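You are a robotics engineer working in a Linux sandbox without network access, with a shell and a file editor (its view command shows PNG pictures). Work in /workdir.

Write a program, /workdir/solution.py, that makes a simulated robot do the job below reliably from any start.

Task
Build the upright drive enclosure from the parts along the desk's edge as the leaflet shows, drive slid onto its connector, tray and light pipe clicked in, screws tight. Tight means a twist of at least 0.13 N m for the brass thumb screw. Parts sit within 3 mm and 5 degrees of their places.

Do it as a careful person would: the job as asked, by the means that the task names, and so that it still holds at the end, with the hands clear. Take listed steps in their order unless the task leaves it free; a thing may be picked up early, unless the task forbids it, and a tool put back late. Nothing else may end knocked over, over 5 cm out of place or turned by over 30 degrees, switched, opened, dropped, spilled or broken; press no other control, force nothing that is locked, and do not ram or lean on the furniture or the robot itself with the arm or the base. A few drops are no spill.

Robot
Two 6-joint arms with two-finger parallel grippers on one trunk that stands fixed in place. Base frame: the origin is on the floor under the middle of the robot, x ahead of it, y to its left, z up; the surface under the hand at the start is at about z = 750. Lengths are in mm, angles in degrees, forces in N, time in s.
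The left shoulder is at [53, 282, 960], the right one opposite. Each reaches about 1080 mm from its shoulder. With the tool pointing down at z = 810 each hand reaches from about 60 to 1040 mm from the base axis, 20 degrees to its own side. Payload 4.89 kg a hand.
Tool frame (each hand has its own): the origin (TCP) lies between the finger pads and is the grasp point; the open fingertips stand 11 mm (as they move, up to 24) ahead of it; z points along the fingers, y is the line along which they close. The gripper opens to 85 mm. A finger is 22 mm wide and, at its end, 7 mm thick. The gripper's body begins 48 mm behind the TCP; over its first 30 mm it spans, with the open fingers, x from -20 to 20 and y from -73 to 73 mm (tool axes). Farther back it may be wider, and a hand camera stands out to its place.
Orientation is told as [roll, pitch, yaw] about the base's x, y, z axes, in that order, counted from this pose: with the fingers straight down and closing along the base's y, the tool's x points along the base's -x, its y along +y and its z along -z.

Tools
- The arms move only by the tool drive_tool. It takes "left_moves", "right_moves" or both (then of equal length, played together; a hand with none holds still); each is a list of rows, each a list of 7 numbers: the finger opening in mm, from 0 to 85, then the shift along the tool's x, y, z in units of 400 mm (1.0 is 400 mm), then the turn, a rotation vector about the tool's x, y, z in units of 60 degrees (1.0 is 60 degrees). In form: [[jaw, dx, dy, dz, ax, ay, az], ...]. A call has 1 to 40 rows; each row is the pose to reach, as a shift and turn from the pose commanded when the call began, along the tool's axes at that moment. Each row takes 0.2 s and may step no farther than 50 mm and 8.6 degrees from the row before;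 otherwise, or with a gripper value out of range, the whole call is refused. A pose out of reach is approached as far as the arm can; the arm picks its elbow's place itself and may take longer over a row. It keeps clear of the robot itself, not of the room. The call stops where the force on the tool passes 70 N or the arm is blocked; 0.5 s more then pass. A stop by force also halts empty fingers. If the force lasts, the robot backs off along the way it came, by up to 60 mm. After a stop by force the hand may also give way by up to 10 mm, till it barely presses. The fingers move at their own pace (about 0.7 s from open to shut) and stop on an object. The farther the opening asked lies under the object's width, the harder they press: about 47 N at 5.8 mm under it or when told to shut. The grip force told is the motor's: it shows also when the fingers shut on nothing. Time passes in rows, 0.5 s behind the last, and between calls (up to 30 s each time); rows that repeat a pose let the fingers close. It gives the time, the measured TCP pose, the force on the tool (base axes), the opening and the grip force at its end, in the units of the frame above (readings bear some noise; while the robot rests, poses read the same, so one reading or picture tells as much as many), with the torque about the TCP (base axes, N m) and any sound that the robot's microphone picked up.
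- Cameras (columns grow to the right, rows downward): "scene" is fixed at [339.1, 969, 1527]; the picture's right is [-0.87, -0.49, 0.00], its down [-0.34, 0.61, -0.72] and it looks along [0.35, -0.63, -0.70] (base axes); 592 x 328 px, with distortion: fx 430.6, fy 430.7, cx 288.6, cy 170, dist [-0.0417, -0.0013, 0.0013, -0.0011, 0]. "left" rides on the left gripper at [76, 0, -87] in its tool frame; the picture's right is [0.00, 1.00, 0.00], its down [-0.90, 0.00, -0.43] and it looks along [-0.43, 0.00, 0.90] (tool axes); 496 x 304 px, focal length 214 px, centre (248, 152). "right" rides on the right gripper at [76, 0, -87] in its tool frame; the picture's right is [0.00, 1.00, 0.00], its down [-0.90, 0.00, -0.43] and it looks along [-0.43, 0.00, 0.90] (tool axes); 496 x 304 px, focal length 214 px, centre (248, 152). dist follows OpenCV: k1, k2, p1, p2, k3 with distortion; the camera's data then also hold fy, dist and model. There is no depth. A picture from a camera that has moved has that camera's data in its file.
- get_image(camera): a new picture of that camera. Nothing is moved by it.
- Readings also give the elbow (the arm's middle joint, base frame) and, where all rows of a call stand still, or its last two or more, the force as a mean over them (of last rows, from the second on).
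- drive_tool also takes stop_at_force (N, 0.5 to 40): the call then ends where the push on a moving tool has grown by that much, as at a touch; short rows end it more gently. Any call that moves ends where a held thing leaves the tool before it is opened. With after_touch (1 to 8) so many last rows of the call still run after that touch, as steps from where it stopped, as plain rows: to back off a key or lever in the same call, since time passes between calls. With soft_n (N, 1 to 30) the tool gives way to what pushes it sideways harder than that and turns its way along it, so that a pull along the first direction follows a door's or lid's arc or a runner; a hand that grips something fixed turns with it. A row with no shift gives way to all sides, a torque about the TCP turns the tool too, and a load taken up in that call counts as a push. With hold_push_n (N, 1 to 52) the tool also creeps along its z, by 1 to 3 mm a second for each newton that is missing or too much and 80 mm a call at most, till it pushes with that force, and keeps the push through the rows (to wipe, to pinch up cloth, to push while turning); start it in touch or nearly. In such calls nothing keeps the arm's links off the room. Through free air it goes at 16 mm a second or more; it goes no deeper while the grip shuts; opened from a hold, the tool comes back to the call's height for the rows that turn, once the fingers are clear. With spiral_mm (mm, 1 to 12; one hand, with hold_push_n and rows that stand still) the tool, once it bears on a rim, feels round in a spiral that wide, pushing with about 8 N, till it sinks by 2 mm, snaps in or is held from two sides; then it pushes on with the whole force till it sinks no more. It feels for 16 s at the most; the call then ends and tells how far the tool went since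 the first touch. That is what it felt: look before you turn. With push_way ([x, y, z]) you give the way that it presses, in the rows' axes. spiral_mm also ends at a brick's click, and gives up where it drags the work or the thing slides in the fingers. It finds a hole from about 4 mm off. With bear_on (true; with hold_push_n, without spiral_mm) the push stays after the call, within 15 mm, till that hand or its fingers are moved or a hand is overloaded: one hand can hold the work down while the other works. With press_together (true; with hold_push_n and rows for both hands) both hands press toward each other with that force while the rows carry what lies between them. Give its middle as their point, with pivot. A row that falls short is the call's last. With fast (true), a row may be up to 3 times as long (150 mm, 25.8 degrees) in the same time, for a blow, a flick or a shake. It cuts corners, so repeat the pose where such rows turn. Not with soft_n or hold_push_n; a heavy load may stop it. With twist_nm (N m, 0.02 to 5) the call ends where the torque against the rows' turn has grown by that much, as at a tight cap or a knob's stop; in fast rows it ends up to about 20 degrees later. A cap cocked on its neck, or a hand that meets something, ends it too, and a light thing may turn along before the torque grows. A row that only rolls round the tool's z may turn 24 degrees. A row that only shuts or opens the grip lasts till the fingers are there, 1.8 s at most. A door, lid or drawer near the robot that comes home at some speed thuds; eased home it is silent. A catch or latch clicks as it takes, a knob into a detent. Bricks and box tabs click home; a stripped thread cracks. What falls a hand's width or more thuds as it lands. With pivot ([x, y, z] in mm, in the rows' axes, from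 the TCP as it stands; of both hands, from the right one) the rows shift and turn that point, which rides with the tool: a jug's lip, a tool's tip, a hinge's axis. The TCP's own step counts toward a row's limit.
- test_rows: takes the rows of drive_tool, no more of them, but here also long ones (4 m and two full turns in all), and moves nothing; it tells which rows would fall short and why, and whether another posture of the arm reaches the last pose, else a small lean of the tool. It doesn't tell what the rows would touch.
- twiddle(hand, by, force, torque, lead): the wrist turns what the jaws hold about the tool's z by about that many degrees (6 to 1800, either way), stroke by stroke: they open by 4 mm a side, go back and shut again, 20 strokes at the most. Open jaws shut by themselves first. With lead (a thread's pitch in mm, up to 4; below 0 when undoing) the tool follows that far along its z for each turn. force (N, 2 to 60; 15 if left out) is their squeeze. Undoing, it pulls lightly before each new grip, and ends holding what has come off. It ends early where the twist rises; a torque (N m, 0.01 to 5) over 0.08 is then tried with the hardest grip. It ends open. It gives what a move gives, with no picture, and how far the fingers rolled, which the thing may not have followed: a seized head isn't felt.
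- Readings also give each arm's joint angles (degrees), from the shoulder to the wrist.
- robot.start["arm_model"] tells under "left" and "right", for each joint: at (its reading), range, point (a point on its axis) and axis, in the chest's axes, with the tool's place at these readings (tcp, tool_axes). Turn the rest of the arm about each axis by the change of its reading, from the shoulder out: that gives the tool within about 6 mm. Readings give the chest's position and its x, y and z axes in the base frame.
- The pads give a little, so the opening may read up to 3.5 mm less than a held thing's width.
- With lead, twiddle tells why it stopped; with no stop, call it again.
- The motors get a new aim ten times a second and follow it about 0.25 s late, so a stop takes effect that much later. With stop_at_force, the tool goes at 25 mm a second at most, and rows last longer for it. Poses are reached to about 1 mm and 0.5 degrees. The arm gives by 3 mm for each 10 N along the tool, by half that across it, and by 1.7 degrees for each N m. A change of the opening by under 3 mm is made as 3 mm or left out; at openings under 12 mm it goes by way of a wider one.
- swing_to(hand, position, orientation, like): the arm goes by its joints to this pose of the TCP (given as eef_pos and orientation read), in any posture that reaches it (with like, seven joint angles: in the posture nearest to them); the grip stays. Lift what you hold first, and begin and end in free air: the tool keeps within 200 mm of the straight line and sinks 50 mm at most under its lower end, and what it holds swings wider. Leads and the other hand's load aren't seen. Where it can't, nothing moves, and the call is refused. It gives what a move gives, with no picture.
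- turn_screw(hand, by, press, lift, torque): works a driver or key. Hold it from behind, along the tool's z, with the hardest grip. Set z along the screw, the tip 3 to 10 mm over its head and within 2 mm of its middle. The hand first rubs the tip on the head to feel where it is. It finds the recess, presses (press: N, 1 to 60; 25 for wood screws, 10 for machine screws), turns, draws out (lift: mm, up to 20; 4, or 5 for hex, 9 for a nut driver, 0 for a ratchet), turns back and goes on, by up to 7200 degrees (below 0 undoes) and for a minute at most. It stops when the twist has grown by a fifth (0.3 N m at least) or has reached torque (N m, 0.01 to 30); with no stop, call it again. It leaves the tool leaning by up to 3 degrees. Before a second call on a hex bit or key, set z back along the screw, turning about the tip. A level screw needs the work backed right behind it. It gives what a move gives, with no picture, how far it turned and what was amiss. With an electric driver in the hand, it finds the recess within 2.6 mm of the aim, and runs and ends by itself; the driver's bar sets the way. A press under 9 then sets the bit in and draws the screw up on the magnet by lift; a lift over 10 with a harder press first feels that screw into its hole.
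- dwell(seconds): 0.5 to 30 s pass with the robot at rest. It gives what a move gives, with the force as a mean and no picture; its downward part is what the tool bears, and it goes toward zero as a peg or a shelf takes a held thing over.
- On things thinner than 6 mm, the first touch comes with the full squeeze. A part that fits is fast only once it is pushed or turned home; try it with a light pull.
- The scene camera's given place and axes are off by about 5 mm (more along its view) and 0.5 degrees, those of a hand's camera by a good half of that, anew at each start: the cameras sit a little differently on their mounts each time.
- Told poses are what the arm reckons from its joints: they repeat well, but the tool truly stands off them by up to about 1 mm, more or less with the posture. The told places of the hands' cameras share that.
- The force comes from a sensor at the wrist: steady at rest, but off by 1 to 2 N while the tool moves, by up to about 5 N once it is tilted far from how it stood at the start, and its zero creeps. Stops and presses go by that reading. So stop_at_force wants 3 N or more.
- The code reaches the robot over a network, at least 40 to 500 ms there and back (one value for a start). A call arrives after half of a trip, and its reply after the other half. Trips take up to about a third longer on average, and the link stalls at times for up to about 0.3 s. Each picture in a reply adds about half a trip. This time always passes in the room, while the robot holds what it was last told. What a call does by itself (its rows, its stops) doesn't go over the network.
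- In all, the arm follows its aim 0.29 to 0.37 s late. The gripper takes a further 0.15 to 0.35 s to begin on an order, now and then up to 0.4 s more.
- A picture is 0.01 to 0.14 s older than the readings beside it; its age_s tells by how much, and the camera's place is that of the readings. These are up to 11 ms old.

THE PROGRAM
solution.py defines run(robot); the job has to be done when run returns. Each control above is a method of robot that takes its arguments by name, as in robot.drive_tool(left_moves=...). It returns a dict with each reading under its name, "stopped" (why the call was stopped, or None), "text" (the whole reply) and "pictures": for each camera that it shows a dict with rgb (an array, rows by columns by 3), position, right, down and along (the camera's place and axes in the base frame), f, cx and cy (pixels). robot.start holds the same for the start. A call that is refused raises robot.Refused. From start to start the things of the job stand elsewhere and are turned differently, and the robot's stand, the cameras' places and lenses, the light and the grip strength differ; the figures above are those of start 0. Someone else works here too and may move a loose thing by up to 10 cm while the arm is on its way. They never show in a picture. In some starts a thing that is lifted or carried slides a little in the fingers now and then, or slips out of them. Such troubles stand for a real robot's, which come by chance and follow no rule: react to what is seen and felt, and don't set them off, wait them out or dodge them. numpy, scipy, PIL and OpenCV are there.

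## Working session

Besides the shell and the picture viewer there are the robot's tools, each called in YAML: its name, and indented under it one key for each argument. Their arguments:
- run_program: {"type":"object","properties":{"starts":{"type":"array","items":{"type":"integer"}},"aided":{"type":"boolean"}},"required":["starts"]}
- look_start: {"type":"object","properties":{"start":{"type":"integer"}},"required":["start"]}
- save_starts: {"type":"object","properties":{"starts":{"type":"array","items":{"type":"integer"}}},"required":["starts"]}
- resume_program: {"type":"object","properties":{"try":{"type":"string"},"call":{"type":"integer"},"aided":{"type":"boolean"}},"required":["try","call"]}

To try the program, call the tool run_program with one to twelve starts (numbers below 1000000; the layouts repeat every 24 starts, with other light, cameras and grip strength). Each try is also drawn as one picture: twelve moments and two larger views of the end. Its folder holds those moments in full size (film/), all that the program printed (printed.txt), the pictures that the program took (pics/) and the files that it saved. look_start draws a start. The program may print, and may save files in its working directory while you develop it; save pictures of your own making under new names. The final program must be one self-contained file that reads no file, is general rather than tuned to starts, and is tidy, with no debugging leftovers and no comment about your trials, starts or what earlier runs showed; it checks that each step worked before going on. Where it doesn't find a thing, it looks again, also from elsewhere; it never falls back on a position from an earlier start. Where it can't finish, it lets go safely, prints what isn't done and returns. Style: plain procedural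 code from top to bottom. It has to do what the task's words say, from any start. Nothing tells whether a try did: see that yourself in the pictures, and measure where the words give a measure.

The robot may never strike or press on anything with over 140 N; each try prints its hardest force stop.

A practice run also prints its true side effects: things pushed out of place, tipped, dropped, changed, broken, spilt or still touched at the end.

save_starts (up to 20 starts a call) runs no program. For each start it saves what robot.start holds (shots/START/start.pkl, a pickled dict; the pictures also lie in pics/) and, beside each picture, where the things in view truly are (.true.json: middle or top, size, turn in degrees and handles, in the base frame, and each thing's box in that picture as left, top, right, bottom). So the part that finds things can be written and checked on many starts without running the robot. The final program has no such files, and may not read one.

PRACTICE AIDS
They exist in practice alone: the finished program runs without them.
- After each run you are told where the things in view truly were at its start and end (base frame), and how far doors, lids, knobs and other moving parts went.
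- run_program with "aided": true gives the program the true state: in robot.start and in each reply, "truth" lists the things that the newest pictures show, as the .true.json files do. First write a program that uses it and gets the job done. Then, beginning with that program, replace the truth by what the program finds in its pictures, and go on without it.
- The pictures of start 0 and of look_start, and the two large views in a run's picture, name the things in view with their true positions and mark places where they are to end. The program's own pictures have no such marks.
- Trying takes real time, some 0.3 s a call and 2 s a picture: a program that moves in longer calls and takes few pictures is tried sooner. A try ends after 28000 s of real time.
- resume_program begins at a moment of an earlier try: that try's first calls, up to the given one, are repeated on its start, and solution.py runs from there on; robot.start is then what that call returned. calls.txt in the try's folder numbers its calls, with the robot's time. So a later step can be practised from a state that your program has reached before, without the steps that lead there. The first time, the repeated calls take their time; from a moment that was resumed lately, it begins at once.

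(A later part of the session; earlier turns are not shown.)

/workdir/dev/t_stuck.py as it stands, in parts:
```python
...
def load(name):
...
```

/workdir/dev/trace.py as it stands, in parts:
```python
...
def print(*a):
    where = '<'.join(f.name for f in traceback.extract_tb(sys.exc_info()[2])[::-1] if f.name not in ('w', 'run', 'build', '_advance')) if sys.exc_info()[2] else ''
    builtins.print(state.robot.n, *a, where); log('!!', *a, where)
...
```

```bash
cd /workdir; wc -l dev/src/*; cat dev/src/60_plan.py
```

```text
   144 dev/src/10_geometry.py
    74 dev/src/20_models.py
   137 dev/src/30_fit.py
    45 dev/src/35_calibrate.py
   185 dev/src/40_find.py
   300 dev/src/50_arm.py
   465 dev/src/60_plan.py
   258 dev/src/70_look.py
   489 dev/src/80_hands.py
  2097 total
# ---------------------------------------------------------------- the steps, and the ways to grip

def make_step(kind, base, seat, entry, drop=0):
    """A part's seat on an earlier part, how far above it the part is lined up, and from how high it is let drop."""
    return SimpleNamespace(kind=kind, base=base, seat=seat, entry=entry, drop=drop)


STEPS = [make_step('stand', None, UPRIGHT, 20),
         make_step('tray', 'stand', shift(z=11), 14),
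         *(make_step('pad', 'tray', shift(x, 0, 4), 28, 18) for x in (POCKETS[0] + 0.3, POCKETS[2] - 0.3, POCKETS[1])),
         make_step('board', 'tray', shift(71.7, 0, 8), 27),
         make_step('drive', 'tray', shift(-19, 0, 14), 118),
         make_step('wedge', 'tray', shift(-88.8, 0, 8), 123, 31),
         make_step('rail', 'drive', shift(-5.75, 6.6, 101.6), 10),
         make_step('sleeve', 'tray', shift(z=8), 124),
         *(make_step('screw', 'sleeve', shift(x, 0, 120), 17) for x in SCREW_HOLES),
         make_step('pipe', 'sleeve', shift(PIPE_HOLE, 0, 120), 20, 7.5)]
ORDER = [step.kind for step in STEPS]
DRIVE_TRAVEL = 9.5
SLACK, APPROACH, LIFT = 12, 45, 35


def pinches(points, width, depth, leans, faces=(UPRIGHT,), symmetry=360, fits=True, play=2.5):
    """Grips of either hand round the points, the handiest first.

    The fingertips reach `depth` beyond the point. A face turns z toward the hand and y along the jaws, and the hand
    leans about y. The part looks the same after each turn by `symmetry`. `fits` marks grips that can seat it.
    """
    grips = []
    for (rank, point), face, lean, flip, side in itertools.product(enumerate(points), faces, leans, (0, 180), SIDES):
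        sine, cosine = abs(np.sin(np.radians(lean))), np.cos(np.radians(lean))
        edge = min(11, depth / (2 * sine + 1e-9))
        offset = shift(np.sign(lean) * (edge - 11), 0, (depth - edge * sine) / cosine - fingertip(width))
        pose = shift(*point) @ face @ turn(y=-lean) @ DOWN @ offset @ turn(z=flip)
        grips.append(SimpleNamespace(side=side, pose=pose, width=width, play=play, symmetry=symmetry, fits=fits,
                                     spot=None, cost=abs(lean) / 12 + (rank + 1) // 2))
    return sorted(grips, key=cost_of)


def fitting_round(kind, grips):
    """Those of the grips in which the open hand does not touch the part."""
    alone = [(SHAPES[kind], UPRIGHT)]
    return [grip for grip in grips if gap(hand_bodies(grip.pose, grip.width + SLACK), alone) > 0.9]


def cost_of(choice):
    return choice.cost


def fan(most, stride):
    return range(-most, most + 1, stride)


CROSSED = [turn(x=way) @ turn(z=way) for way in (90, -90)]
LENGTHWISE = [turn(y=90) @ turn(z=90)]
GRIPS = {
    'stand': pinches([(np.mean(PEGS), 0, 14)], np.ptp(PEGS) + 9, 3.5, fan(30, 10), [turn(z=90)]),
    'tray': pinches([(8, 0, 18), (-8, 0, 18), (-24, 0, 18)], 34.4, 7, fan(16, 8))
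    + pinches([(96, 0, 108)], 34, 14, fan(45, 15), [turn(z=90)], fits=False)
    + pinches([(96, 0, 108)], 34, 14, (-20, -33), CROSSED, fits=False)
    + pinches([(10, 0, 13.3)], 26.7, 8, fan(30, 15), FLANKS, fits=False),
    'pad': pinches([(0, 0, 8)], 24, 2, fan(16, 8), symmetry=90)
    + pinches([(0, 0, 6)], 24, 4.5, fan(45, 15), symmetry=90, fits=False)
    + pinches([(5.5, 0, 6)], 24, 4.5, (-35, -55), symmetry=90, fits=False),
    'board': pinches([(-6, 0, 88)], 30, 8, fan(30, 10))
    + pinches([(0, 0, 84)], 30, 4.5, fan(45, 45), ENDS)
    + pinches([(0, 0, 84)], 13, 9, (0, -45), CROSSED, fits=False),
    'drive': pinches([(0, 0, 86), (-25, 0, 86), (25, 0, 86)], 26, 15, fan(30, 10)),
    'wedge': pinches([(0, 0, 98)], 24, 7, fan(45, 15), symmetry=180)
    + pinches([(0, 0, 94)], 24, 3.5, (0, 45), ENDS[:1], symmetry=180)
    + pinches([(0, 0, 94)], 10.9, 8, (0, -45), CROSSED[:1], symmetry=180, fits=False),
    'rail': pinches([(0, 0, 6.5), (30, 0, 6.5)], 12, 3.5, fan(45, 15), symmetry=180)
    + pinches([(52, 0, 6.5), (0, 0, 11)], 12, 3.5, [0], symmetry=180, fits=False)
    + pinches([(30, 0, 5)], 10, 4, (0, -45), FLANKS, symmetry=180, fits=False)
    + pinches([(30, 0, 5)], 12, 3.5, (0, -45), [turn(x=180)], symmetry=180, fits=False),
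    'sleeve': pinches([(0, 0, 110), (-40, 0, 110), (40, 0, 110)], 40.5, 12, fan(40, 10))
    + pinches([(-75, 0, 106), (75, 0, 106)], 40.5, 16, fan(40, 20), fits=False)
    + pinches([(111.7, 0, 119)], 2, 15.7, [-55], FLANKS, symmetry=180, fits=False),
    'screw': pinches([(0, 0, 7)], 19.3, 5, [0], symmetry=30)
    + pinches([(0, 0, 7)], 19.3, 7, (15, 30), symmetry=30, fits=False)
    + pinches([(0, 0, 7)], 19.3, 8, (0, 35, 55), ENDS[:1], symmetry=30, fits=False)
    + pinches([(0, 0, -5)], 19.3, 8.3, (-35, -55), ENDS[:1], symmetry=30, fits=False)
    + pinches([(0, 0, 0.5)], 23, 6, [0], LENGTHWISE, symmetry=30, fits=False),
    'pipe': pinches([(0, 0, 9.5)], 13, 5.3, (35, 45, 55), ENDS[:1], symmetry=30)
    + pinches([(0, 0, 5)], 13, 5.3, fan(25, 25), ENDS[:1], symmetry=30, fits=False)
    + pinches([(0, 0, -12)], 6, 5.2, (-35, -55), ENDS[:1], symmetry=30, fits=False)
    + pinches([(0, 0, -2)], 26, 4.5, [0], LENGTHWISE, symmetry=30, fits=False),
    'rail holder': pinches([(0, 0, 6), (35, 0, 6), (66, 0, 6)], 24, 4, fan(30, 15), symmetry=180),
    'parts holder': pinches([(0, 0, 12), (30, 0, 12)], 50, 9, fan(30, 15), symmetry=180),
    'drive holder': pinches([(0, 0, 12), (30, 0, 12)], 60, 9, fan(30, 15), symmetry=180),
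}
GRIPS = {kind: fitting_round(kind, grips) for kind, grips in GRIPS.items()}
PUSH_GRIPS = pinches([(-48, 0, 84)], 26, 20, fan(10, 10))
POST_GRIPS = pinches([(100, 0, 118)], 33.5, 11, (0, -10, -20, -30, -45))
WEDGE_GRIPS = pinches([(-92, 0, 108)], 72, 10, fan(30, 15), play=45)
POKES = pinches([(0, 0, 0)], 0, 0, (0, 10, 20, 32, 45), symmetry=30)
NUDGES = pinches([(0, 0, 6)], 0, 6, fan(24, 8))


def part(kind):
    return next(thing for thing in state.things if thing.kind == kind)


def placed(step):
    return next((thing for thing in state.things if thing.step is step), None)


def joined(thing):
    """The things that move as one with this thing."""
    return [each for each in state.things if each is thing or (thing.step and each.step)]


def loose(*kinds):
    """The things of these kinds, or else all parts, that are not built in yet."""
    return [thing for thing in state.things if thing.kind in (kinds or ORDER) and not thing.step]


def seat_of(step):
    """Where the step's part belongs in the base frame."""
    if not step.base:
        return state.site
    below = next(each for each in STEPS if each.kind == step.base)
    return (part(step.base).pose if placed(below) else seat_of(below)) @ step.seat


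# ---------------------------------------------------------------- planning

CELL, CORNER, CELLS = 4, np.array([500, -700]), (125, 325)
FRINGE = make_shape(*(box(xs, 2000, (-9, -5)) for xs in ((-300, 0), (315, 600))),
                    *(box(1200, ys, (-9, -5)) for ys in ((-900, -680), (530, 900))), spacing=500)


def effort(grip, at, rise, obstacles):
    """How awkward it is for the hand to come to that pose and to rise from it; infinite where it cannot."""
    poses = at, at @ shift(z=-APPROACH), shift(z=rise) @ at
    strain, room = 0, np.inf
    for pose in poses[::-1]:
        angles = joints(grip.side, pose, state.spare) if pose[2, 2] < 0.1 else None
        if angles is None:
            return np.inf
        strain = max(strain, (25 / leeway(angles)).sum())
    for pose in poses:
        room = min(room, arm_gap(grip.side, pose, grip.width and grip.width + SLACK, obstacles))
        if room < 0.4:
            return np.inf
    failures = sum(norm(step_of(inv(at) @ failed) / (45, 45, 45, 7, 7, 7)) < 1 for failed in state.shunned)
    return strain + 12 / (room + 1) + 6 * failures


def holds(grips, pose, obstacles, rise=LIFT):
    """Those of the grips that a hand can have on a part at the pose, each with the tool's pose there and its cost."""
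    for grip in grips:
        ways = [pose @ turn(z=yaw) @ grip.pose for yaw in range(0, 360, grip.symmetry)]
        efforts = [effort(grip, at, rise, obstacles) for at in ways]
        if min(efforts) < np.inf:
            yield SimpleNamespace(**{**vars(grip), 'cost': grip.cost + min(efforts), 'at': ways[np.argmin(efforts)]})


def best(choices):
    return min(choices, key=cost_of, default=None)


def push_holds(drive_pose, tray_pose, obstacles):
    """Pairs of holds with which one hand pushes the drive while the other steadies the tray."""
    for pusher in holds(PUSH_GRIPS, drive_pose, obstacles, 0):
        arm = arm_bodies(pusher.side, shift(*DRIVE_TRAVEL * tray_pose[:3, 0]) @ pusher.at, 40)
        for helper in holds([grip for grip in POST_GRIPS if grip.side != pusher.side], tray_pose, obstacles + arm, 0):
            if arm_gap(helper.side, helper.at, 45, arm) > 11:
                yield SimpleNamespace(pusher=pusher, helper=helper, cost=pusher.cost + helper.cost)


def seat_holds(grips, step, obstacles):
    """Those of the grips with which the step can be done."""
    pose, leaflet = shift(z=step.drop) @ seat_of(step), [body(part('leaflet'))]
    for hold in holds((grip for grip in grips if grip.fits), pose, obstacles, step.entry - step.drop + 8):
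        if step.kind == 'drive' and not any(push_holds(pose, pose @ inv(step.seat), leaflet)):
            return
        if step.kind == 'screw' and gap([(PALM, hold.at @ turn(z=roll)) for roll in range(0, 360, 30)], leaflet) < 10:
            continue
        yield hold


def footprint(bodies, corner, cells):
    image = np.zeros(cells, np.uint8)
    for shape, pose in bodies:
        for solid in shape.solids:
            outline = ((carry(pose, solid)[:, :2] - corner)[:, ::-1] / CELL).round().astype(np.int32)
            cv2.fillConvexPoly(image, cv2.convexHull(outline), 1)
    return image


def clearances(bodies, others):
    """For each cell of the desk: how far the bodies, shifted there from the origin, stay from the others."""
    room = CELL * cv2.distanceTransform(1 - footprint(others, CORNER, CELLS), cv2.DIST_L2, 5).clip(0, 100)
    return cv2.erode(room, footprint(bodies, -35 * CELL, (71, 71)))


def cheapest_cells(costs, block):
    """The cost and place of the cheapest cell in each block of the desk that has one."""
    for first in itertools.product(*(range(0, count, block) for count in CELLS)):
        patch = costs[first[0]:first[0] + block, first[1]:first[1] + block]
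        if patch.min() < np.inf:
            yield patch.min(), *CORNER + CELL * np.add(first, np.unravel_index(patch.argmin(), patch.shape))


def distances_from(point):
    return norm(CORNER + CELL * np.indices(CELLS).transpose(1, 2, 0) - point[:2], axis=2)


def envelope(site):
    """The room that the finished enclosure takes up."""
    return [(SHAPES['stand'], site), (SHAPES['sleeve'], site @ shift(z=18))]


def free_spots(thing, obstacles):
    """Poses in which the thing can be put down for a while, the handiest first. Holders only shift a little."""
    shape, spots = SHAPES[thing.kind], []
    others, remoteness = [*obstacles, (FRINGE, shift(state.front))], distances_from((state.front + 80, 0)) / 100
    rests = [(turn(z=yaw) @ rest, odds) for rest, odds in rests_of(thing.kind)
             for yaw in range(0, GRIPS[thing.kind][0].symmetry if abs(rest[2, 2]) > 0.9 else 360, 30)]
    if 'holder' in thing.kind:
        rests = [(turn(*turn_of(thing.pose)), 1)]
        remoteness = np.where(distances_from(state.homes[thing.kind]) < 32, 0, np.inf)
    for rest, odds in rests:
        pose = resting(thing.kind, rest)
        room, top = clearances([(shape, pose)], others), carry(pose, shape.corners)[:, 2].max() - DESK
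        costs = np.where(room > 9, remoteness + (150 + 3 * top) / room.clip(1, 60 + top / 2) + 20 / odds - 10, np.inf)
        spots += [SimpleNamespace(cost=cost, pose=shift(x, y) @ pose)
                  for cost, x, y in sorted(cheapest_cells(costs, 4 if 'holder' in thing.kind else 25))[:12]]
    return sorted(spots, key=cost_of)


def relay(thing, starts, ends, obstacles, reserved):
    """A hold that brings the thing to a spot from which it is nearer to being gripped in one of the `ends`."""
    obstacles = obstacles + envelope(state.site) * (thing.kind != 'stand')
    shape, margin = SHAPES[thing.kind], 2.5 if 'holder' in thing.kind else 10
    spots = [spot for spot in free_spots(thing, obstacles) if gap([(shape, spot.pose)], reserved) > margin]
    for _ in range(3):
        useful, options = [], []
        for spot in spots:
            if len(options) < 8 and any(holds(ends, spot.pose, obstacles)):
                useful.append(spot.pose)
                if hold := best(holds(starts, spot.pose, obstacles)):
                    hold.spot = spot.pose
                    hold.cost += spot.cost + best(holds(ends, spot.pose, obstacles)).cost
                    options.append(hold)
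        if options:
            return best(options)
        ends = [grip for grip in GRIPS[thing.kind] if any(any(holds([grip], pose, obstacles)) for pose in useful)]
    return None


def crown(thing):
    """The spot on top of the thing's bulk, as a pose."""
    bulk = carry(thing.pose, SHAPES[thing.kind].solids[0])
    return shift(*bulk.mean(axis=0)[:2], bulk[:, 2].max())


def rough_grips(thing):
    """Pinches from all sides, for a thing that lies where no proper grip can be had. It may turn as the jaws shut."""
    grips = []
    for yaw in range(0, 180, 15):
        frame = inv(thing.pose) @ crown(thing) @ turn(z=yaw)
        xs, ys, zs = carry(inv(frame), SHAPES[thing.kind].points).T
        for x in np.array([0, -0.5, 0.5, -1, 1]) * max(7, np.ptp(xs) / 2 - 12):
            between = ys[abs(xs - x) < 16]
            if between.size and (width := np.ptp(between)) < 42:
                point = x, between.min() + width / 2, max(zs.min() / 2, -10)
                for snug in 0, 6:
                    for grip in pinches([point], width - snug, 3.5, fan(45, 15), fits=False, play=width + snug):
                        grip.pose, grip.cost = frame @ grip.pose, grip.cost + width / 3 + abs(x) ** 0.5 + 2 * snug
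                        grips.append(grip)
    return fitting_round(thing.kind, grips)


def plan(thing, step=None, reserved=(), extra=()):
    """The next move toward the step: a thing and a hold on it, which has a spot unless it seats the thing.

    Without a step, the thing is to leave the reserved room. Where neighbours are in the hand's way, the move takes
    one of them away instead. Extra grips may be offered for picking it up. Gives None where there is no such move.
    """
    grips, shape = GRIPS[thing.kind], SHAPES[thing.kind]
    places = [body(thing)] + ([(shape, seat_of(step))] if step else [])
    neighbours = sorted((each for each in loose(*GRIPS) if each is not thing), key=lambda each: gap(
        [body(each)], places, 150) - carry(each.pose, SHAPES[each.kind].middle)[2] + 25 * ('holder' in each.kind))
    for count in range(min(8, len(neighbours)) + 1):
        obstacles = on_desk(thing, *neighbours[:count])
        on_top = [body(each) for each in neighbours[count:] if 'holder' not in each.kind]
        on_top += [body(part('tray'))] * bool(placed(STEPS[1]) and lowest([body(thing)]) < DESK + 4)
        uncovered = gap([(shape, shift(z=8) @ thing.pose)], on_top) > -1
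        starts = list(holds([*grips, *extra], thing.pose, obstacles)) if uncovered else []
        hold = step and best(seat_holds(starts, step, obstacles))
        if starts and not hold:
            ends = seat_holds(grips, step, obstacles) if step else (grip for grip in grips if grip.fits)
            staying = [body(each) for each in neighbours[:count] if 'holder' in each.kind]
            hold = relay(thing, starts, list(ends), obstacles + staying, reserved)
        if hold and not count:
            return thing, hold
        if hold and len(reserved) < 40:
            hands = [hand_bodies(at @ shift(z=-back), hold.width + SLACK)
                     for at in (hold.at, best(holds([hold], thing.pose, obstacles)).at) for back in (0, APPROACH)]
            return plan(neighbours[count - 1], None, sum(hands, [*reserved, (shape, hold.at @ inv(hold.pose))]))
    return None


def plan_sweep(thing):
    """The last resort for a thing that cannot be gripped: shut fingertips that push it to where there is more room."""
    obstacles, middle, options = on_desk(thing), crown(thing)[:2, 3], []
    outline = carry(thing.pose, SHAPES[thing.kind].points)[:, :2] - middle
    room = clearances(moved([body(thing)], shift(*-middle)), [*obstacles, (FRINGE, shift(state.front))])
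    tightest = gap([body(thing)], obstacles, 2) - 2
    for heading, length in itertools.product(range(0, 360, 10), (18, 35, 70, 105, 140)):
        way, aside = turn(z=heading)[:2, :2].T
        path = straight(UPRIGHT, shift(*length * way), 10)
        spacious = room[tuple(((middle + length * way - CORNER) // CELL).astype(int).clip(0, np.subtract(CELLS, 1)))]
        if spacious > 10 and all(gap(moved([body(thing)], each), obstacles) > tightest for each in path):
            spacious += gap(moved([body(thing)], path[-1] @ shift(z=60)), obstacles, 130)
            rear = middle + way * ((outline[abs(outline @ aside) < 14] @ way).min() - 15)
            options.append(SimpleNamespace(path=path, rear=rear, cost=length / 20 - spacious))
    heights = np.arange(lowest([body(thing)]) + 3, crown(thing)[2, 3] - 2.5, 3)[:5]
    for height, option in itertools.product(heights, sorted(options, key=cost_of)):
        for hold in sorted(holds(POKES, shift(*option.rear, height), on_desk()), key=cost_of):
            if all(effort(hold, each @ hold.at, LIFT, obstacles) < np.inf for each in option.path):
                hold.pose, hold.symmetry = inv(crown(thing)) @ hold.at, 360
                hold.spot, hold.cost = option.path[-1] @ thing.pose, 400
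                return thing, hold
    thing.doubted = True
    raise miss(thing, 'offers no hold')


def plan_slide(thing, step, extra):
    """A hold that slides the enclosure a little, for when it stands too near to the thing or too far from an arm."""
    if state.finished < 2 or lowest([body(thing)]) > DESK + 15:
        return None
    handle = part('sleeve' if part('sleeve').step else 'drive' if part('wedge').step else 'tray')
    start, taken, others = handle.pose, envelope(state.site), on_desk(*joined(handle))
    by_post = handle.kind == 'tray' and part('drive').step
    grips = POST_GRIPS if by_post else [grip for grip in GRIPS[handle.kind] if grip.fits]
    starts, tightest = list(holds(grips, start, on_desk(handle), 0)), [gap(taken, [each], 4) - 1.5 for each in others]
    for length, heading in itertools.product((18, 30, 45, 70, 100), range(0, 360, 30)):
        way = shift(*length * turn(z=heading)[:2, 0])
        path = [place for each in straight(UPRIGHT, way, 10) for place in moved(taken, each)]
        if (carry(way @ state.site, SHAPES['stand'].corners)[:, 0].min() > state.front - 5
                and all(gap(path, [each]) > least for each, least in zip(others, tightest))):
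            relocate(handle, way @ start)
            helps = workable() and plan(thing, step, extra=extra)
            hold = helps and best(holds(starts, handle.pose, on_desk(handle), 0))
            relocate(handle, start)
            if hold:
                hold.spot = way @ start
                return handle, hold
    return None


def any_plan(thing, step=None):
    """The next move toward the step by the gentlest means that will do."""
    if state.setbacks.count(state.finished) < 2 and (proper := plan(thing, step)):
        return proper
    rough = rough_grips(thing)
    return plan(thing, step, extra=rough) or plan_slide(thing, step, rough) or plan_sweep(thing)


def in_the_way():
    """The loose parts that lie on the building site, or that the enclosure would put out of the hands' reach."""
    taken, fixed = envelope(state.site), on_desk(*loose())
    return [thing for thing in loose() if thing.kind != 'stand' and (
        gap([body(thing)], taken[:1 if thing.kind == 'tray' else 2]) < 5
        or thing.kind != 'tray' and gap([body(thing)], taken, 110) < 110
        and not any(holds(GRIPS[thing.kind], thing.pose, taken + fixed))
        and any(holds(GRIPS[thing.kind], thing.pose, fixed)))]


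def next_move(step):
    """Clears the site first; of like parts, it takes the one that is seated most easily."""
    def toil(thing):
        hold = best(seat_holds(holds(GRIPS[thing.kind], thing.pose, on_desk(thing)), step, on_desk(thing)))
        return hold.cost if hold else 100 + norm((thing.pose - seat_of(step))[:3, 3])

    if step.kind in ('stand', 'tray') and (things := in_the_way()):
        return any_plan(things[0])
    thing = min(loose(step.kind), key=toil)
    return any_plan(thing, step)


def bother(thing):
    """How much work it is to move the thing once."""
    return 3 + SHAPES[thing.kind].radius / 25


def rehearse():
    """Plays the whole job through in thought. Gives how much work it is; infinite where it gets stuck."""
    real, total, steps = state.things, 0, list(STEPS)
    state.things = [SimpleNamespace(**vars(thing)) for thing in real]
    with contextlib.suppress(Setback):
        while steps and total < 500:
            thing, hold = next_move(steps[0])
            pose = seat_of(steps[0]) if hold.spot is None else hold.spot
            total += (hold.cost / 4 + bother(thing)) * (pose is not thing.pose)
            thing.pose, thing.step = pose, steps.pop(0) if hold.spot is None else None
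    state.things = real
    return np.inf if steps else total


def workable():
    """Whether the arms reach far enough for all steps that are left."""
    return all(any(seat_holds(GRIPS[step.kind], step, [])) for step in reversed(STEPS) if not placed(step))


def site_cost(starts):
    """Roughly how much work it is to build at the site; infinite where a step cannot be done there."""
    if gap(envelope(state.site), on_desk(*loose())) < 4 or not workable():
        return np.inf
    cleared = in_the_way()
    total = sum(map(bother, cleared)) + max(0, state.front + 100 - state.site[0, 3]) / 12
    gone = []
    for step in STEPS:
        thing = next(each for each in loose(step.kind) if not any(each is one for one in gone))
        gone.append(thing)
        obstacles = on_desk(*gone, *cleared) + [(SHAPES['tray'], seat_of(STEPS[1]))] * (len(gone) > 2)
        direct = best(itertools.islice(seat_holds(starts[id(thing)], step, obstacles), 3))
        hold = direct or best(itertools.islice(seat_holds(GRIPS[step.kind], step, obstacles), 3))
        if not hold:
            return np.inf
        total += hold.cost / 4 + (0 if direct else 1 + bother(thing))
    return total


def roomiest(x, y, yaw):
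    """Of the sites right round this one, the one that keeps farthest from the holders and the leaflet."""
    sites = [shift(x + dx, y + dy, DESK) @ turn(z=yaw) for dx, dy in itertools.product((0, -2, 2), repeat=2)]
    return max(sites, key=lambda site: gap(envelope(site), on_desk(*loose()), 8))


def choose_site():
    """Picks the place for the stand at which both arms can do all steps with the least shifting of other parts."""
    stand, state.spare = part('stand'), 11
    fixed = [*on_desk(*loose()), (FRINGE, shift(state.front + 6))]
    stretch = sum((distances_from(SHOULDER * (1, sign, 1)) - 860).clip(0) / 12 for sign in SIDES.values())
    sites = []
    for yaw in range(0, 180, 10):
        taken = envelope(turn(z=yaw))
        room = clearances(taken, fixed)
        costs = np.where((room > 3) & (stretch < 11), stretch + abs(yaw - 90) / 30 + 2 * (room < 7), np.inf)
        for thing in loose():
            if thing is not stand:
                costs += bother(thing) * (clearances(taken, [body(thing)]) < 9)
        sites += [(*cell, yaw + flip) for cell in cheapest_cells(costs, 8) for flip in (0, 180)]
    starts, options = {}, []
    for thing in loose():
        obstacles = on_desk(*loose(*ORDER[:ORDER.index(thing.kind) + 1]))
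        starts[id(thing)] = sorted(holds(GRIPS[thing.kind], thing.pose, obstacles), key=cost_of)
    for state.site in itertools.chain([stand.pose], (roomiest(x, y, yaw) for _, x, y, yaw in sorted(sites))):
        if (cost := site_cost(starts)) < np.inf:
            options.append(SimpleNamespace(site=state.site, cost=cost - 4 * (state.site is stand.pose)))
        if len(options) == 16:
            break
    if not options:
        raise Setback('there is no room to build')
    state.spare, rehearsed = 8, []
    for state.site in (option.site for option in sorted(options, key=cost_of) if len(rehearsed) < 3):
        if (cost := rehearse()) < np.inf:
            rehearsed.append(SimpleNamespace(site=state.site, cost=cost))
    state.site = best(rehearsed or options).site
```

```bash
cd /workdir; cat > /tmp/l127.py <<'E'
import json,glob,numpy as np
calls=[l.split() for l in open('runs/050_start127/calls.txt')]
for f in sorted(glob.glob('runs/050_start127/pics/*_[lr]*.json')):
    c=json.load(open(f)); n=int(f.split('/')[-1].split('_')[0])
    print(f.split('/')[-1][:-5], np.round(c['position']).astype(int), np.round(c['along'],2), c.get('t'), c.get('call'))
E
python3 /tmp/l127.py | sed -n 95,175p; cat runs/050_start127/pics/004_left.json; cat mont.py
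```

```text
407_left [ 870  200 1016] [-0.21  0.38 -0.9 ] None None
409_left [694 270 958] [ 0.82 -0.09 -0.57] None None
411_left [ 792  206 1020] [ 0.26  0.28 -0.92] None None
415_left [846  95 967] [-0.05  0.72 -0.7 ] None None
423_left [ 742 -103  953] [ 0.36 -0.62 -0.7 ] None None
431_left [814 -48 999] [ 0.21  0.38 -0.9 ] None None
433_left [716 135 935] [ 0.57 -0.56 -0.6 ] None None
435_left [822 188 893] [ 0.44  0.33 -0.83] None None
437_left [923 294 914] [-0.13 -0.27 -0.96] None None
440_left [812 205 898] [ 0.5   0.25 -0.83] None None
454_left [765  19 904] [ 0.55 -0.   -0.83] None None
477_left [854 -30 930] [ 0.01  0.27 -0.96] None None
480_left [852  94 918] [ 0.   -0.43 -0.9 ] None None
503_left [847  92 920] [ 0.06 -0.43 -0.9 ] None None
506_left [852 -58 918] [ 0.01  0.43 -0.9 ] None None
529_left [746 218 958] [ 0.4 -0.6 -0.7] None None
532_left [ 919   62 1003] [-0.37  0.22 -0.9 ] None None
534_left [ 602 -215  994] [ 0.44  0.   -0.9 ] None None
536_left [ 717 -281  996] [-0.21  0.37 -0.9 ] None None
539_left [ 667 -121  978] [ 0.06 -0.54 -0.84] None None
558_left [853  -9 977] [ 0.01  0.58 -0.81] None None
563_left [852   1 963] [ 0.    0.58 -0.81] None None
570_left [ 882   74 1024] [-0.14  0.12 -0.98] None None
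572_left [725  83 965] [ 0.76  0.06 -0.64] None None
574_left [ 816   67 1011] [ 0.01 -0.22 -0.97] None None
577_left [891 -57 919] [-0.21  0.37 -0.9 ] None None
581_left [ 725  196 1000] [ 0.01  0.43 -0.9 ] None None
583_left [ 726  349 1000] [-0.   -0.43 -0.9 ] None None
586_left [721 294 999] [ 0.02 -0.09 -1.  ] None None
596_left [ 853  -29 1102] [ 0.01  0.09 -1.  ] None None
611_left [ 856  -38 1034] [ 0.01  0.26 -0.97] None None
613_left [ 857   93 1017] [-0.   -0.48 -0.88] None None
618_left [ 855  204 1019] [-0.01 -0.43 -0.9 ] None None
627_right [ 854 -115  992] [ 0.    0.43 -0.9 ] None None
652_right [ 751 -177  956] [ 0.39  0.61 -0.69] None None
654_right [ 930  -53 1064] [-0.43  0.   -0.9 ] None None
657_right [ 576 -145  988] [ 0.58 -0.12 -0.8 ] None None
659_right [ 640 -258  992] [ 0.22  0.51 -0.83] None None
662_right [ 683 -282  978] [-0.04  0.65 -0.76] None None
671_right [ 854 -157 1078] [ 0.01  0.65 -0.76] None None
683_right [ 931  -58 1019] [-0.43  0.01 -0.9 ] None None
685_right [ 886  -78 1070] [-0.2   0.1  -0.97] None None
688_right [706  52 907] [ 0.43  0.   -0.9 ] None None
690_right [815  -6 912] [-0.17  0.35 -0.92] None None
695_left [756  79 919] [ 0.01 -0.25 -0.97] None None
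697_left [656 135 854] [ 0.57 -0.56 -0.6 ] None None
701_left [752  48 905] [-0.   -0.43 -0.9 ] None None
714_left [727   8 887] [ 0.    0.43 -0.9 ] None None
729_right [743 108 918] [ 0.2  -0.29 -0.93] None None
732_right [753 -53 889] [ 0.16  0.62 -0.77] None None
735_right [742 -78 855] [ 0.21  0.8  -0.57] None None
746_right [ 795 -480  946] [-0.34  0.51 -0.79] None None
754_right [ 853   63 1034] [-0.   -0.25 -0.97] None None
756_right [728 -52 964] [ 0.72  0.4  -0.56] None None
758_right [ 735 -386 1032] [ 0.13 -0.21 -0.97] None None
760_right [ 612 -424  964] [ 0.82 -0.01 -0.57] None None
762_right [ 650 -554  875] [ 0.64  0.32 -0.69] None None
764_right [ 782 -453  921] [-0.12 -0.24 -0.96] None None
766_right [ 618 -488  854] [ 0.82 -0.04 -0.57] None None
768_right [ 715 -553  913] [ 0.27  0.32 -0.91] None None
772_right [ 721 -395  908] [ 0.14 -0.4  -0.9 ] None None
779_right [ 748 -526  943] [-0.    0.9  -0.43] None None
788_right [ 851   65 1033] [-0.   -0.26 -0.97] None None
790_right [726 -51 963] [ 0.72  0.4  -0.56] None None
792_right [ 711 -498 1017] [ 0.24  0.43 -0.87] None None
794_right [ 710 -344 1015] [ 0.24 -0.43 -0.87] None None
798_right [ 749 -356  968] [-0.   -0.33 -0.94] None None
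812_right [ 846 -108  926] [ 0.01  0.94 -0.34] None None
827_right [ 850   64 1044] [ 0.   -0.25 -0.97] None None
830_right [726 -52 973] [ 0.72  0.41 -0.56] None None
835_left [751 157 956] [ 0.39 -0.62 -0.69] None None
838_left [ 816  -35 1004] [ 0.22  0.37 -0.9 ] None None
840_left [ 689 -187  966] [ 0.74 -0.26 -0.62] None None
842_left [ 800 -116  989] [ 0.12 -0.66 -0.74] None None
845_left [ 747 -110  948] [ 0.41 -0.71 -0.57] None None
854_left [ 854  147 1056] [-0.   -0.83 -0.56] None None
868_left [ 929   30 1033] [-0.43  0.01 -0.9 ] None None
871_left [ 819    0 1046] [ 0.23  0.16 -0.96] None None
877_right [ 858 -155 1031] [ 0.    0.47 -0.88] None None
879_right [ 731 -136  976] [ 0.74  0.37 -0.56] None None
881_right [ 728 -364  912] [ 0.25  0.46 -0.85] None None
{"position": [602.9, 398.8, 1145.7], "right": [0.0033, 1.0, -0.0001], "down": [0.9026, -0.0029, 0.4304], "along": [0.4304, -0.0015, -0.9026], "f": 213.6, "cx": 248.0, "cy": 152.0, "age_s": 0.032}import sys,cv2,numpy as np
def mont(files,out,cols=2,scale=1.0,label=True):
    ims=[]
    for f in files:
        im=cv2.imread(f) if isinstance(f,str) else f
        im=cv2.resize(im,None,fx=scale,fy=scale,interpolation=cv2.INTER_CUBIC)
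        if label and isinstance(f,str): cv2.putText(im,'/'.join(f.split('/')[-3:]),(3,12),0,0.4,(0,255,255),1)
        ims.append(im)
    h=max(i.shape[0] for i in ims); w=max(i.shape[1] for i in ims)
    rows=(len(ims)+cols-1)//cols
    M=np.zeros((rows*h,cols*w,3),np.uint8)
    for k,i in enumerate(ims): M[k//cols*h:k//cols*h+i.shape[0],k%cols*w:k%cols*w+i.shape[1]]=i
    cv2.imwrite(out,M)
if __name__=='__main__':
    mont(sys.argv[4:],sys.argv[1],int(sys.argv[2]),float(sys.argv[3]))
```

```bash
cd /workdir; cat dev/src/80_hands.py
```

```text
# ---------------------------------------------------------------- handling parts

# How far a part that has just been placed may be seen from its seat, along x, y and z.
LEEWAYS = dict.fromkeys(ORDER, (4, 4, 2.5)) | {'pad': (28, 6, 7), 'board': (4, 4, 4), 'drive': (12, 4, 2.5),
                                               'screw': (4, 4, 8)}
# How far above its seat a part may seem to stop and yet have passed all that it could catch on.
SHORTFALLS = {'tray': 6, 'board': 11, 'drive': 7, 'wedge': 25, 'sleeve': 11}


def grasp(hold, thing, views):
    """Comes up to the thing, looks once more and shuts the jaws on it. Gives the tool's pose aimed at, or None."""
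    side, relative = hold.side, inv(thing.pose) @ hold.at
    arrived = travel(side, hold.at @ shift(z=-APPROACH), hold.width + SLACK)
    if not arrived or not confirm(thing, views, look(side), 0.25):
        return None
    at = thing.pose @ relative
    state.shunned.append(at)
    settle(side, at @ shift(z=-30), at[:3, 3], 0.6)
    feel(side, at, 4)
    if norm((tool(side) - at)[:3, 3]) > 3.5:
        raise Setback(f'the fingers met something on their way to the {thing.kind}')
    settle(side, at, at[:3, 3], 0.45)
    if thing.kind == 'stand':
        # Its pegs are so short that the fingertips have to be right down on the plate, and shut gently.
        set_jaws(side, hold.width + 6)
        feel(side, shift(z=-8) @ tool(side), 2)
        set_jaws(side, hold.width - 1.5)
    set_jaws(side, 0)
    if abs(opening(side) - hold.width) > hold.play or not gripping(side):
        raise miss(thing, 'is not squarely between the jaws')
    return state.shunned.pop()


def pick_up(thing, hold):
    """Looks at the thing and lifts it. Tells whether it still lay so that the hold could be had."""
    side, views = hold.side, inspect(hold.side, thing)
    hold = best(holds([hold], thing.pose, on_desk(thing)))
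    at = hold and grasp(hold, thing, views)
    if at is None:
        return False
    x, _, z, _, pitch, _ = step_of(inv(tool(side)) @ at)
    thing.hand = thing.side = side
    thing.origin, thing.grip, thing.in_hand = thing.pose, hold, shift(x, 0, z) @ turn(y=pitch) @ inv(hold.pose)
    if move(side, shift(z=LIFT) @ tool(side), 5, stop_at_force=16):
        if gripping(side):
            move(side, at, 3)
            let_go(side)
        raise Setback(f'the {thing.kind} did not come along')
    return True


def slipped(thing):
    return opening(thing.hand) < thing.grip.width - thing.grip.play - 1.5 or not gripping(thing.hand)


def look_past(thing):
    """Takes a picture with the thing in hand. A large one shows whether it has slid down or swung in the fingers."""
    if slipped(thing):
        raise Setback(f'the {thing.kind} has left the hand')
    side = thing.hand
    view, across = look(side), tool(side)[:3, 1]
    if thing.kind in ('tray', 'drive', 'sleeve'):
        pads = shift(*carry(tool(side), np.array([0, 0, fingertip(opening(side)) - 8])))
        pads = pads @ turn(z=np.degrees(np.arctan2(-across[0], across[1])))
        _, match = fit([body(thing)], [view], pads, (0.4, 0.2, 0.4, 0.2, 0.4, 0.2), on_desk())
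        slide, better = hunt([body(thing)], [view], pads, (1.2, 0.2, 8, 0.2, 4, 0.2), on_desk())
        if better > max(0.42, match + 0.12):
            thing.pose = slide @ thing.pose
            thing.in_hand = inv(tool(side)) @ thing.pose
    view.hand.append(body(thing))
    return view


def line_up(thing, pose, tolerance=0.2):
    """Brings the held thing to the pose, with most care for its lower end."""
    foot = SHAPES[thing.kind].corners.min(axis=0) * (0, 0, 1)
    settle(thing.hand, pose @ inv(thing.in_hand), carry(pose, foot), tolerance)


def let_go(side):
    if thing := held(side):
        thing.hand = None
    set_jaws(side, min(85, opening(side) + SLACK))
    back = (tool(side) @ shift(z=-way) for way in range(5, APPROACH + 1, 8))
    drive(side, list(itertools.takewhile(lambda pose: joints(side, pose) is not None, back)))


def touch_down(side):
    """Lowers the hand until its load, or else its fingers, meet something."""
    depth = lowest(hand_bodies(tool(side), opening(side))) - DESK + 4
    drive(side, straight(tool(side), shift(z=-depth) @ tool(side), 2), stop_at_force=6)


def put_down(thing, pose):
    """Stands the held thing on the desk. If it touches early, it may have slid in the fingers and is tried again."""
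    side = thing.hand
    for _ in range(2):
        arrived = travel(side, shift(z=25) @ pose @ inv(thing.in_hand))
        look_past(thing)
        if arrived:
            line_up(thing, shift(z=18) @ pose, 0.5)
        touch_down(side)
        if thing.pose[2, 3] < pose[2, 3] + 6:
            break
    thing.doubted, thing.pose = abs(thing.pose[2, 3] - pose[2, 3]) > 6, pose
    let_go(side)


def sink(thing, level, beyond, within):
    """Lowers the held thing to the level, or as far beyond it, and feels round for the way in wherever it catches.

    The board is too long to be steered well by that, so it is also tried nearer and nearer to the post behind its slot.
    """
    side = thing.hand
    for attempt in range(7 if thing.kind == 'board' else 4):
        feel(side, shift(z=level - beyond - thing.pose[2, 3]) @ tool(side))
        if thing.pose[2, 3] > level + within and not attempt:
            look_past(thing)
        if thing.pose[2, 3] > level + within and thing.kind == 'board' and attempt in (1, 2, 4):
            for way in (0, 0, 5), 1.8 * part('tray').pose[:3, 0]:
                move(side, shift(*way) @ tool(side))
        elif thing.pose[2, 3] > level + within:
            press(side, 10, spiral_mm=3)
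            press(side, 1)
        if thing.pose[2, 3] < level + within:
            return
    raise Setback(f'the {thing.kind} does not go in')


def sink_pins(thing, pose, aside, depth):
    """Feels for the surface beside the holes first, then sinks the thing's pins that deep under it."""
    side = thing.hand
    move(side, shift(*aside) @ pose @ inv(thing.in_hand))
    if not feel(side, shift(z=-14) @ tool(side), 1.5):
        raise Setback(f'the {thing.kind} meets nothing')
    surface = thing.pose[2, 3]
    move(side, shift(z=6) @ tool(side))
    line_up(thing, shift(z=thing.pose[2, 3] - pose[2, 3]) @ pose)
    sink(thing, surface - depth, 4, 1.3)


def click_home(side):
    """Presses down ever harder until there is a click. Tells whether there was one."""
    for push in 15, 30, 45, 52:
        press(side, push)
        if state.clicked:
            break
    press(side, 1)
    return state.clicked


def connect(thing):
    """Slides the drive onto its connector while the other hand steadies the tray by its thick post.

    The connector sits low, so the push comes from the drive's rear and slopes down: that keeps the drive level.
    """
    tray = part('tray')
    pair = best(push_holds(thing.pose, tray.pose, on_desk(thing, tray)))
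    if not pair or grasp(pair.helper, tray, []) is None or grasp(pair.pusher, thing, []) is None:
        raise Setback('the hands get no hold to push the drive')
    side, level, anchor = pair.pusher.side, tool(pair.pusher.side), tool(pair.helper.side)
    slope = (15, 9, 20)[state.setbacks.count(state.finished) % 3]
    along, sloping = tray.pose[:3, 0], (tray.pose @ turn(y=slope))[:3, 0]
    state.clicked = False
    for push in 8, 8, 12, 17, 22, 27, 33, 39, 45, 52, 52:
        before, aside = tool(side), force(side) @ tool(side)[:3, 1]
        easing = np.array([0, 0.1 * aside, 0, 0, turn_of(inv(before) @ level)[1], 0])
        poses = [before @ nudge(easing * min(1, row / 4)) for row in range(1, 11)]
        press(side, push, sloping if push > 8 else along, poses)
        gone = (tool(side) - before)[:3, 3] @ along
        if push == 8:
            thing.pose = thing.pose @ shift(gone)
        elif state.clicked or gone > 7:
            break
    for _ in range(2):
        press(side, 1, sloping)
    if state.clicked:
        thing.pose = seat_of(thing.step) @ shift(DRIVE_TRAVEL)
    relocate(tray, shift(*(tool(pair.helper.side) - anchor)[:2, 3]) @ tray.pose)
    let_go(side)
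    let_go(pair.helper.side)
    if not state.clicked:
        raise Setback('the drive does not go onto its connector')


def tighten(side):
    """Starts the thread of the gripped screw without letting go, then turns it down stroke by stroke."""
    rolls = (tool(side) @ turn(z=angle) for angle in range(20, 181, 20))
    press(side, 5, poses=list(itertools.takewhile(lambda pose: joints(side, pose, 5) is not None, rolls)), twist_nm=0.5)
    for _ in range(5):
        reason = note(state.robot.twiddle(hand=side, by=1800, torque=0.2, lead=0.8))['stopped']
        if reason:
            break
    let_go(side)
    if 'rose to the torque' not in (reason or ''):
        raise Setback('the screw does not run down and tighten')


def poke(grips, pose, obstacles):
    """Brings shut fingertips down to the pose, or as near as they get. Gives the hand."""
    hold = best(holds(grips, pose, obstacles))
    if not hold or not travel(hold.side, shift(z=25) @ hold.at, 0):
        raise Setback('the fingertips have no room')
    settle(hold.side, shift(z=12) @ hold.at, pose[:3, 3], 0.3)
    feel(hold.side, shift(z=-12) @ tool(hold.side), 2)
    return hold.side


def sweep(thing, hold):
    """Pushes the thing to the hold's spot with shut fingertips, provided that it still lies where it did."""
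    before, way = crown(thing), hold.spot @ inv(thing.pose)
    inspect(hold.side, thing)
    if norm(crown(thing) - before) < 4:
        side = poke([hold], before, on_desk(thing))
        start = tool(side)
        feel(side, way @ start, 4)
        thing.pose = shift(*(tool(side) - start)[:2, 3]) @ thing.pose
        move(side, shift(z=LIFT) @ tool(side))
        inspect(side, thing)


def slide(thing, hold):
    """Slides the enclosure over the desk until the part by which it is held has come to the hold's spot."""
    side, way = hold.side, hold.spot @ inv(thing.pose)
    views = inspect(side, thing)
    hold = best(holds([hold], thing.pose, on_desk(thing), 0))
    if hold and grasp(hold, thing, views) is not None:
        start = tool(side)
        move(side, way @ start, 3, stop_at_force=25)
        relocate(thing, tool(side) @ inv(start) @ thing.pose)
        let_go(side)
        inspect(side, thing)


def unseat(thing, reason):
    """Notes that a part which seemed to be placed is still loose."""
    thing.step, thing.doubted = None, True
    return Setback(f'the {thing.kind} {reason}')


def misfit(thing):
    """Looks at a part that has been placed. Gives the shift and turn of its top from where it should be."""
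    base, shape = part(thing.step.base), SHAPES[thing.kind]
    views = inspect(thing.side, base, subject=thing)
    frame, tilt, fits = shift(*top_of(thing) - base.pose[:3, 3]) @ base.pose, 100 / shape.radius, []
    for x, z in [(x, 0) for x in fan(24, 6)] if thing.kind == 'pad' else [(0, z) for z in range(0, 31, 5)]:
        guess = frame @ shift(x, 0, z) @ inv(frame)
        motion, match = displacement([(shape, guess @ thing.pose)], views, guess @ frame,
                                     (1.5, 0.4, 1.5, tilt, tilt, 1), on_desk(thing))
        fits.append((match - 0.08 * bool(x or z), motion @ guess))
    match, motion = max(fits, key=lambda result: result[0])
    error = step_of(inv(frame) @ motion @ frame)
    astray = (abs(error[:3]) > LEEWAYS[thing.kind]).any()
    if match < 0.3 or astray or colourless(thing.kind, motion @ thing.pose, views):
        thing.pose = motion @ thing.pose
        raise unseat(thing, 'is not in its seat')
    return error


def level_pad(pad):
    """Feels whether the pad is down in its pocket. On the rim it is rubbed round by the fingertips till it drops."""
    angles = np.linspace(0, 4 * np.pi, 39)
    for reach in 5, 6, 8, 10:
        error = misfit(pad)
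        seat = seat_of(pad.step)
        side = poke(NUDGES, seat @ shift(error[0], 0, 10), on_desk(pad))
        press(side, 4)
        proud = lowest(hand_bodies(tool(side), 0)) - top_of(pad)[2]
        level = max(proud, error[2] - 0.6) < 0.25 * (reach - 4) and norm(error[3:5]) < reach - 1
        if not level:
            path = np.minimum(1, angles / 7) * [reach * np.cos(angles) - error[0], 3.5 * np.sin(angles), 0 * angles]
            drive(side, [shift(*seat[:3, :3] @ point) @ tool(side) for point in [*path.T, (-error[0], 0, 0)]],
                  stop_at_force=25)
        move(side, shift(z=LIFT) @ tool(side))
        if level:
            return
    raise Setback('the pad does not drop into its pocket')


def right_wedge(wedge):
    """Looks at the wedge. Where it leans out to one side, jaws that shut across the post behind it stand it up."""
    known, tray = dict(vars(wedge)), part('tray')
    with contextlib.suppress(Setback):
        return misfit(wedge)
    vars(wedge).update(known)
    hold = best(holds(WEDGE_GRIPS, tray.pose, on_desk(tray)))
    if hold and grasp(hold, tray, []) is not None:
        let_go(hold.side)
    return misfit(wedge)


def press_pipe(pipe):
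    """Clicks the light pipe home. Being white on white, it shows only in that its dark hole is covered."""
    for view in inspect(pipe.side, part('sleeve'), subject=pipe):
        spots = carry(seat_of(pipe.step), np.array([[(0, y, 0) for y in (0, -13, 13)]]))
        hole, *beside = colours_at(view.rgb, project(view, spots)[0])[0].mean(axis=1)
        if hole < 0.33 * max(beside) and in_sight(view, spots[0], on_desk(pipe, part('sleeve')))[0]:
            raise unseat(pipe, 'is not in its hole')
    side = poke(POKES, seat_of(pipe.step) @ shift(z=11), on_desk(pipe))
    clicked = click_home(side)
    move(side, shift(z=LIFT) @ tool(side))
    if not clicked:
        raise unseat(pipe, 'does not click in')


def finish(thing):
    """Checks that a part which has been placed sits right, and makes it fast."""
    if thing.kind == 'pad':
        return level_pad(thing)
    if thing.kind == 'pipe':
        return press_pipe(thing)
    error = right_wedge(thing) if thing.kind == 'wedge' else misfit(thing)
    if thing.kind == 'drive':
        connect(thing)
    elif thing.kind == 'screw':
        hold = best(holds([thing.grip], shift(z=error[2]) @ thing.pose, on_desk(thing)))
        if not hold or grasp(hold, part('sleeve'), []) is None:
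            raise Setback('the hand gets no hold on the screw')
        tighten(hold.side)


def fit_in(thing, step, spin, views):
    """Puts the held thing in its seat, spun about its axis as given. Tells whether it is fast already."""
    side, kind = thing.hand, thing.kind

    def over(rise, along=0):
        return seat_of(step) @ shift(along, 0, rise) @ spin

    arrived = travel(side, over(step.entry + 6, -10 * (kind == 'board')) @ inv(thing.in_hand))
    if not confirm(part(step.base), views, look_past(thing), 0.36):
        raise Setback(f'the {step.base} has moved')
    if not arrived:
        raise Setback(f'the {kind} met something on its way')
    state.clicked = False
    if kind in ('rail', 'screw'):
        inward = -np.sign(step.seat[0, 3]) * seat_of(step)[:3, 0]
        sink_pins(thing, over(step.entry), 8 * inward, 4 if kind == 'rail' else 5.5)
    else:
        line_up(thing, over(step.entry))
        sink(thing, over(step.drop)[2, 3], 0 if step.drop else 5, SHORTFALLS.get(kind, 3))
    if kind == 'tray' and not click_home(side):
        raise Setback('the tray does not click in')
    if kind == 'pad':
        line_up(thing, over(max(step.drop, thing.pose[2, 3] - seat_of(step)[2, 3] + 0.5)))
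    thing.hand, thing.pose, thing.step = None, over(0), step
    (tighten if kind == 'screw' else let_go)(side)
    return kind in ('tray', 'screw')


# ---------------------------------------------------------------- the job

ATTEMPTS = 7


def advance(step):
    """Makes one move toward getting the step done, and tells whether it is done."""
    state.spare = 3
    if placed(step):
        finish(placed(step))
        return True
    state.spare = 6
    if step.base == 'stand' and norm(step_of(inv(state.site) @ part('stand').pose)) > 6:
        raise Setback('the stand has been moved')
    if step.base:
        state.site = part('stand').pose
    thing, hold = next_move(step)
    state.spare = 3
    if hold.spot is not None:
        if thing.step:
            slide(thing, hold)
        elif not hold.width:
            sweep(thing, hold)
        elif pick_up(thing, hold):
            put_down(thing, hold.at @ inv(hold.pose))
        return False
    if step.base:
        before, views = seat_of(step), inspect(hold.side, part(step.base), step.seat[:3, 3])
        hold = norm(seat_of(step) - before) < 10 and best(seat_holds([hold], step, on_desk(thing)))
        return hold and pick_up(thing, hold) and fit_in(
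            thing, step, inv(seat_of(step)) @ shift(z=-step.drop) @ hold.at @ inv(hold.pose), views)
    if norm(step_of(inv(state.site) @ thing.pose)) > 4 and pick_up(thing, hold):
        put_down(thing, state.site)
    inspect(hold.side, thing)
    thing.step = step if norm(step_of(inv(state.site) @ thing.pose)) < 4 else None
    return thing.step


def build():
    """Does the steps that are left.

    Until the tray is on, the site is still open to choice. Until the sleeve is on, a mishap may have upset the wedge
    and the rail, so they are checked again.
    """
    if not part('sleeve').step:
        state.finished = min(state.finished, ORDER.index('wedge'))
    if state.finished < 2:
        part('stand').step, state.finished = None, 0
        choose_site()
    for step in STEPS[state.finished:]:
        if not any(advance(step) for _ in range(12)):
            raise Setback(f'the {step.kind} gets no nearer to its seat')
        state.finished, state.clicked = state.finished + 1, False


def adopt(thing, within):
    """A part that lies so near to its free seat counts as placed there, until a close look shows otherwise."""
    for step in STEPS[2:]:
        if step.kind == thing.kind == ORDER[state.finished] and not placed(step) and not thing.step:
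            offset = carry(inv(seat_of(step)), middle_of(thing)) - SHAPES[thing.kind].middle
            if (abs(offset) < ((26, 14, np.inf) if thing.kind == 'pad' else within)).all():
                thing.step, thing.pose, thing.doubted = step, seat_of(step), False


def survey():
    """Finds all things, and looks closely at each part that fell or that was found anew."""
    views = overview(len(state.setbacks))
    for _ in range(3):
        take_stock(views)
        for thing in [thing for thing in loose() if thing.doubted]:
            with contextlib.suppress(Setback):
                inspect(thing.side, thing)
                adopt(thing, 0.7 * np.array(LEEWAYS[thing.kind]))
            thing.doubted = False
        lost = [thing.kind for thing in loose() if thing.missed]
        if not lost:
            return
    raise Setback(f'the {lost[0]} is not to be found')


def set_aside(thing):
    """Puts the held thing down in a free spot, or else back where it came from."""
    hold = relay(thing, [thing.grip], GRIPS[thing.kind], on_desk(), [])
    try:
        put_down(thing, hold.at @ inv(hold.pose) if hold else thing.origin)
    except Setback:
        if not thing.hand or slipped(thing):
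            raise
        put_down(thing, thing.origin)


def free_hands():
    """Puts down what is still held, and brings both arms to rest."""
    state.spare = 3
    for side in SIDES:
        if thing := held(side):
            with contextlib.suppress(Setback):
                set_jaws(side, 0)
            if slipped(thing):
                thing.hand, thing.doubted, thing.pose = None, True, shift(z=DESK - lowest([body(thing)])) @ thing.pose
                adopt(thing, (12, 14, np.inf))
        if not held(side) and state.jaws[side] < 85:
            let_go(side)
    for thing in filter(None, map(held, SIDES)):
        set_aside(thing)
    for side in sorted(SIDES, key=lambda side: -tool(side)[2, 3]):
        rest(side)


def give_up():
    """Lowers what is still held until it stands on something, and takes the hands away."""
    for side in SIDES:
        if held(side):
            with contextlib.suppress(Setback):
                touch_down(side)
            let_go(side)
        drive(side, raised(side, tool(side), DESK + 310))


def run(robot):
    vars(state).update(robot=robot, reading=robot.start, jaws=dict.fromkeys(SIDES, 85),
                       mounts=dict.fromkeys(SIDES, CAMERA), things=[], homes={}, shunned=[], setbacks=[],
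                       mirages={kind: [] for kind in SHAPES}, front=None, clicked=False, finished=0)
    # A picture of which the numerical routines can make nothing is a setback like any other.
    troubles = Setback, robot.Refused, ValueError, cv2.error
    while state.finished < len(STEPS) and state.setbacks.count(state.finished) < ATTEMPTS:
        try:
            if state.setbacks:
                free_hands()
            survey()
            build()
        except troubles as trouble:
            print(f'Setback: {trouble}.')
            state.setbacks.append(state.finished)
    try:
        free_hands()
    except troubles:
        give_up()
    undone = ORDER[state.finished:]
    print(f'Not fitted: {", ".join(undone)}.' if undone else 'The enclosure is built.')
```

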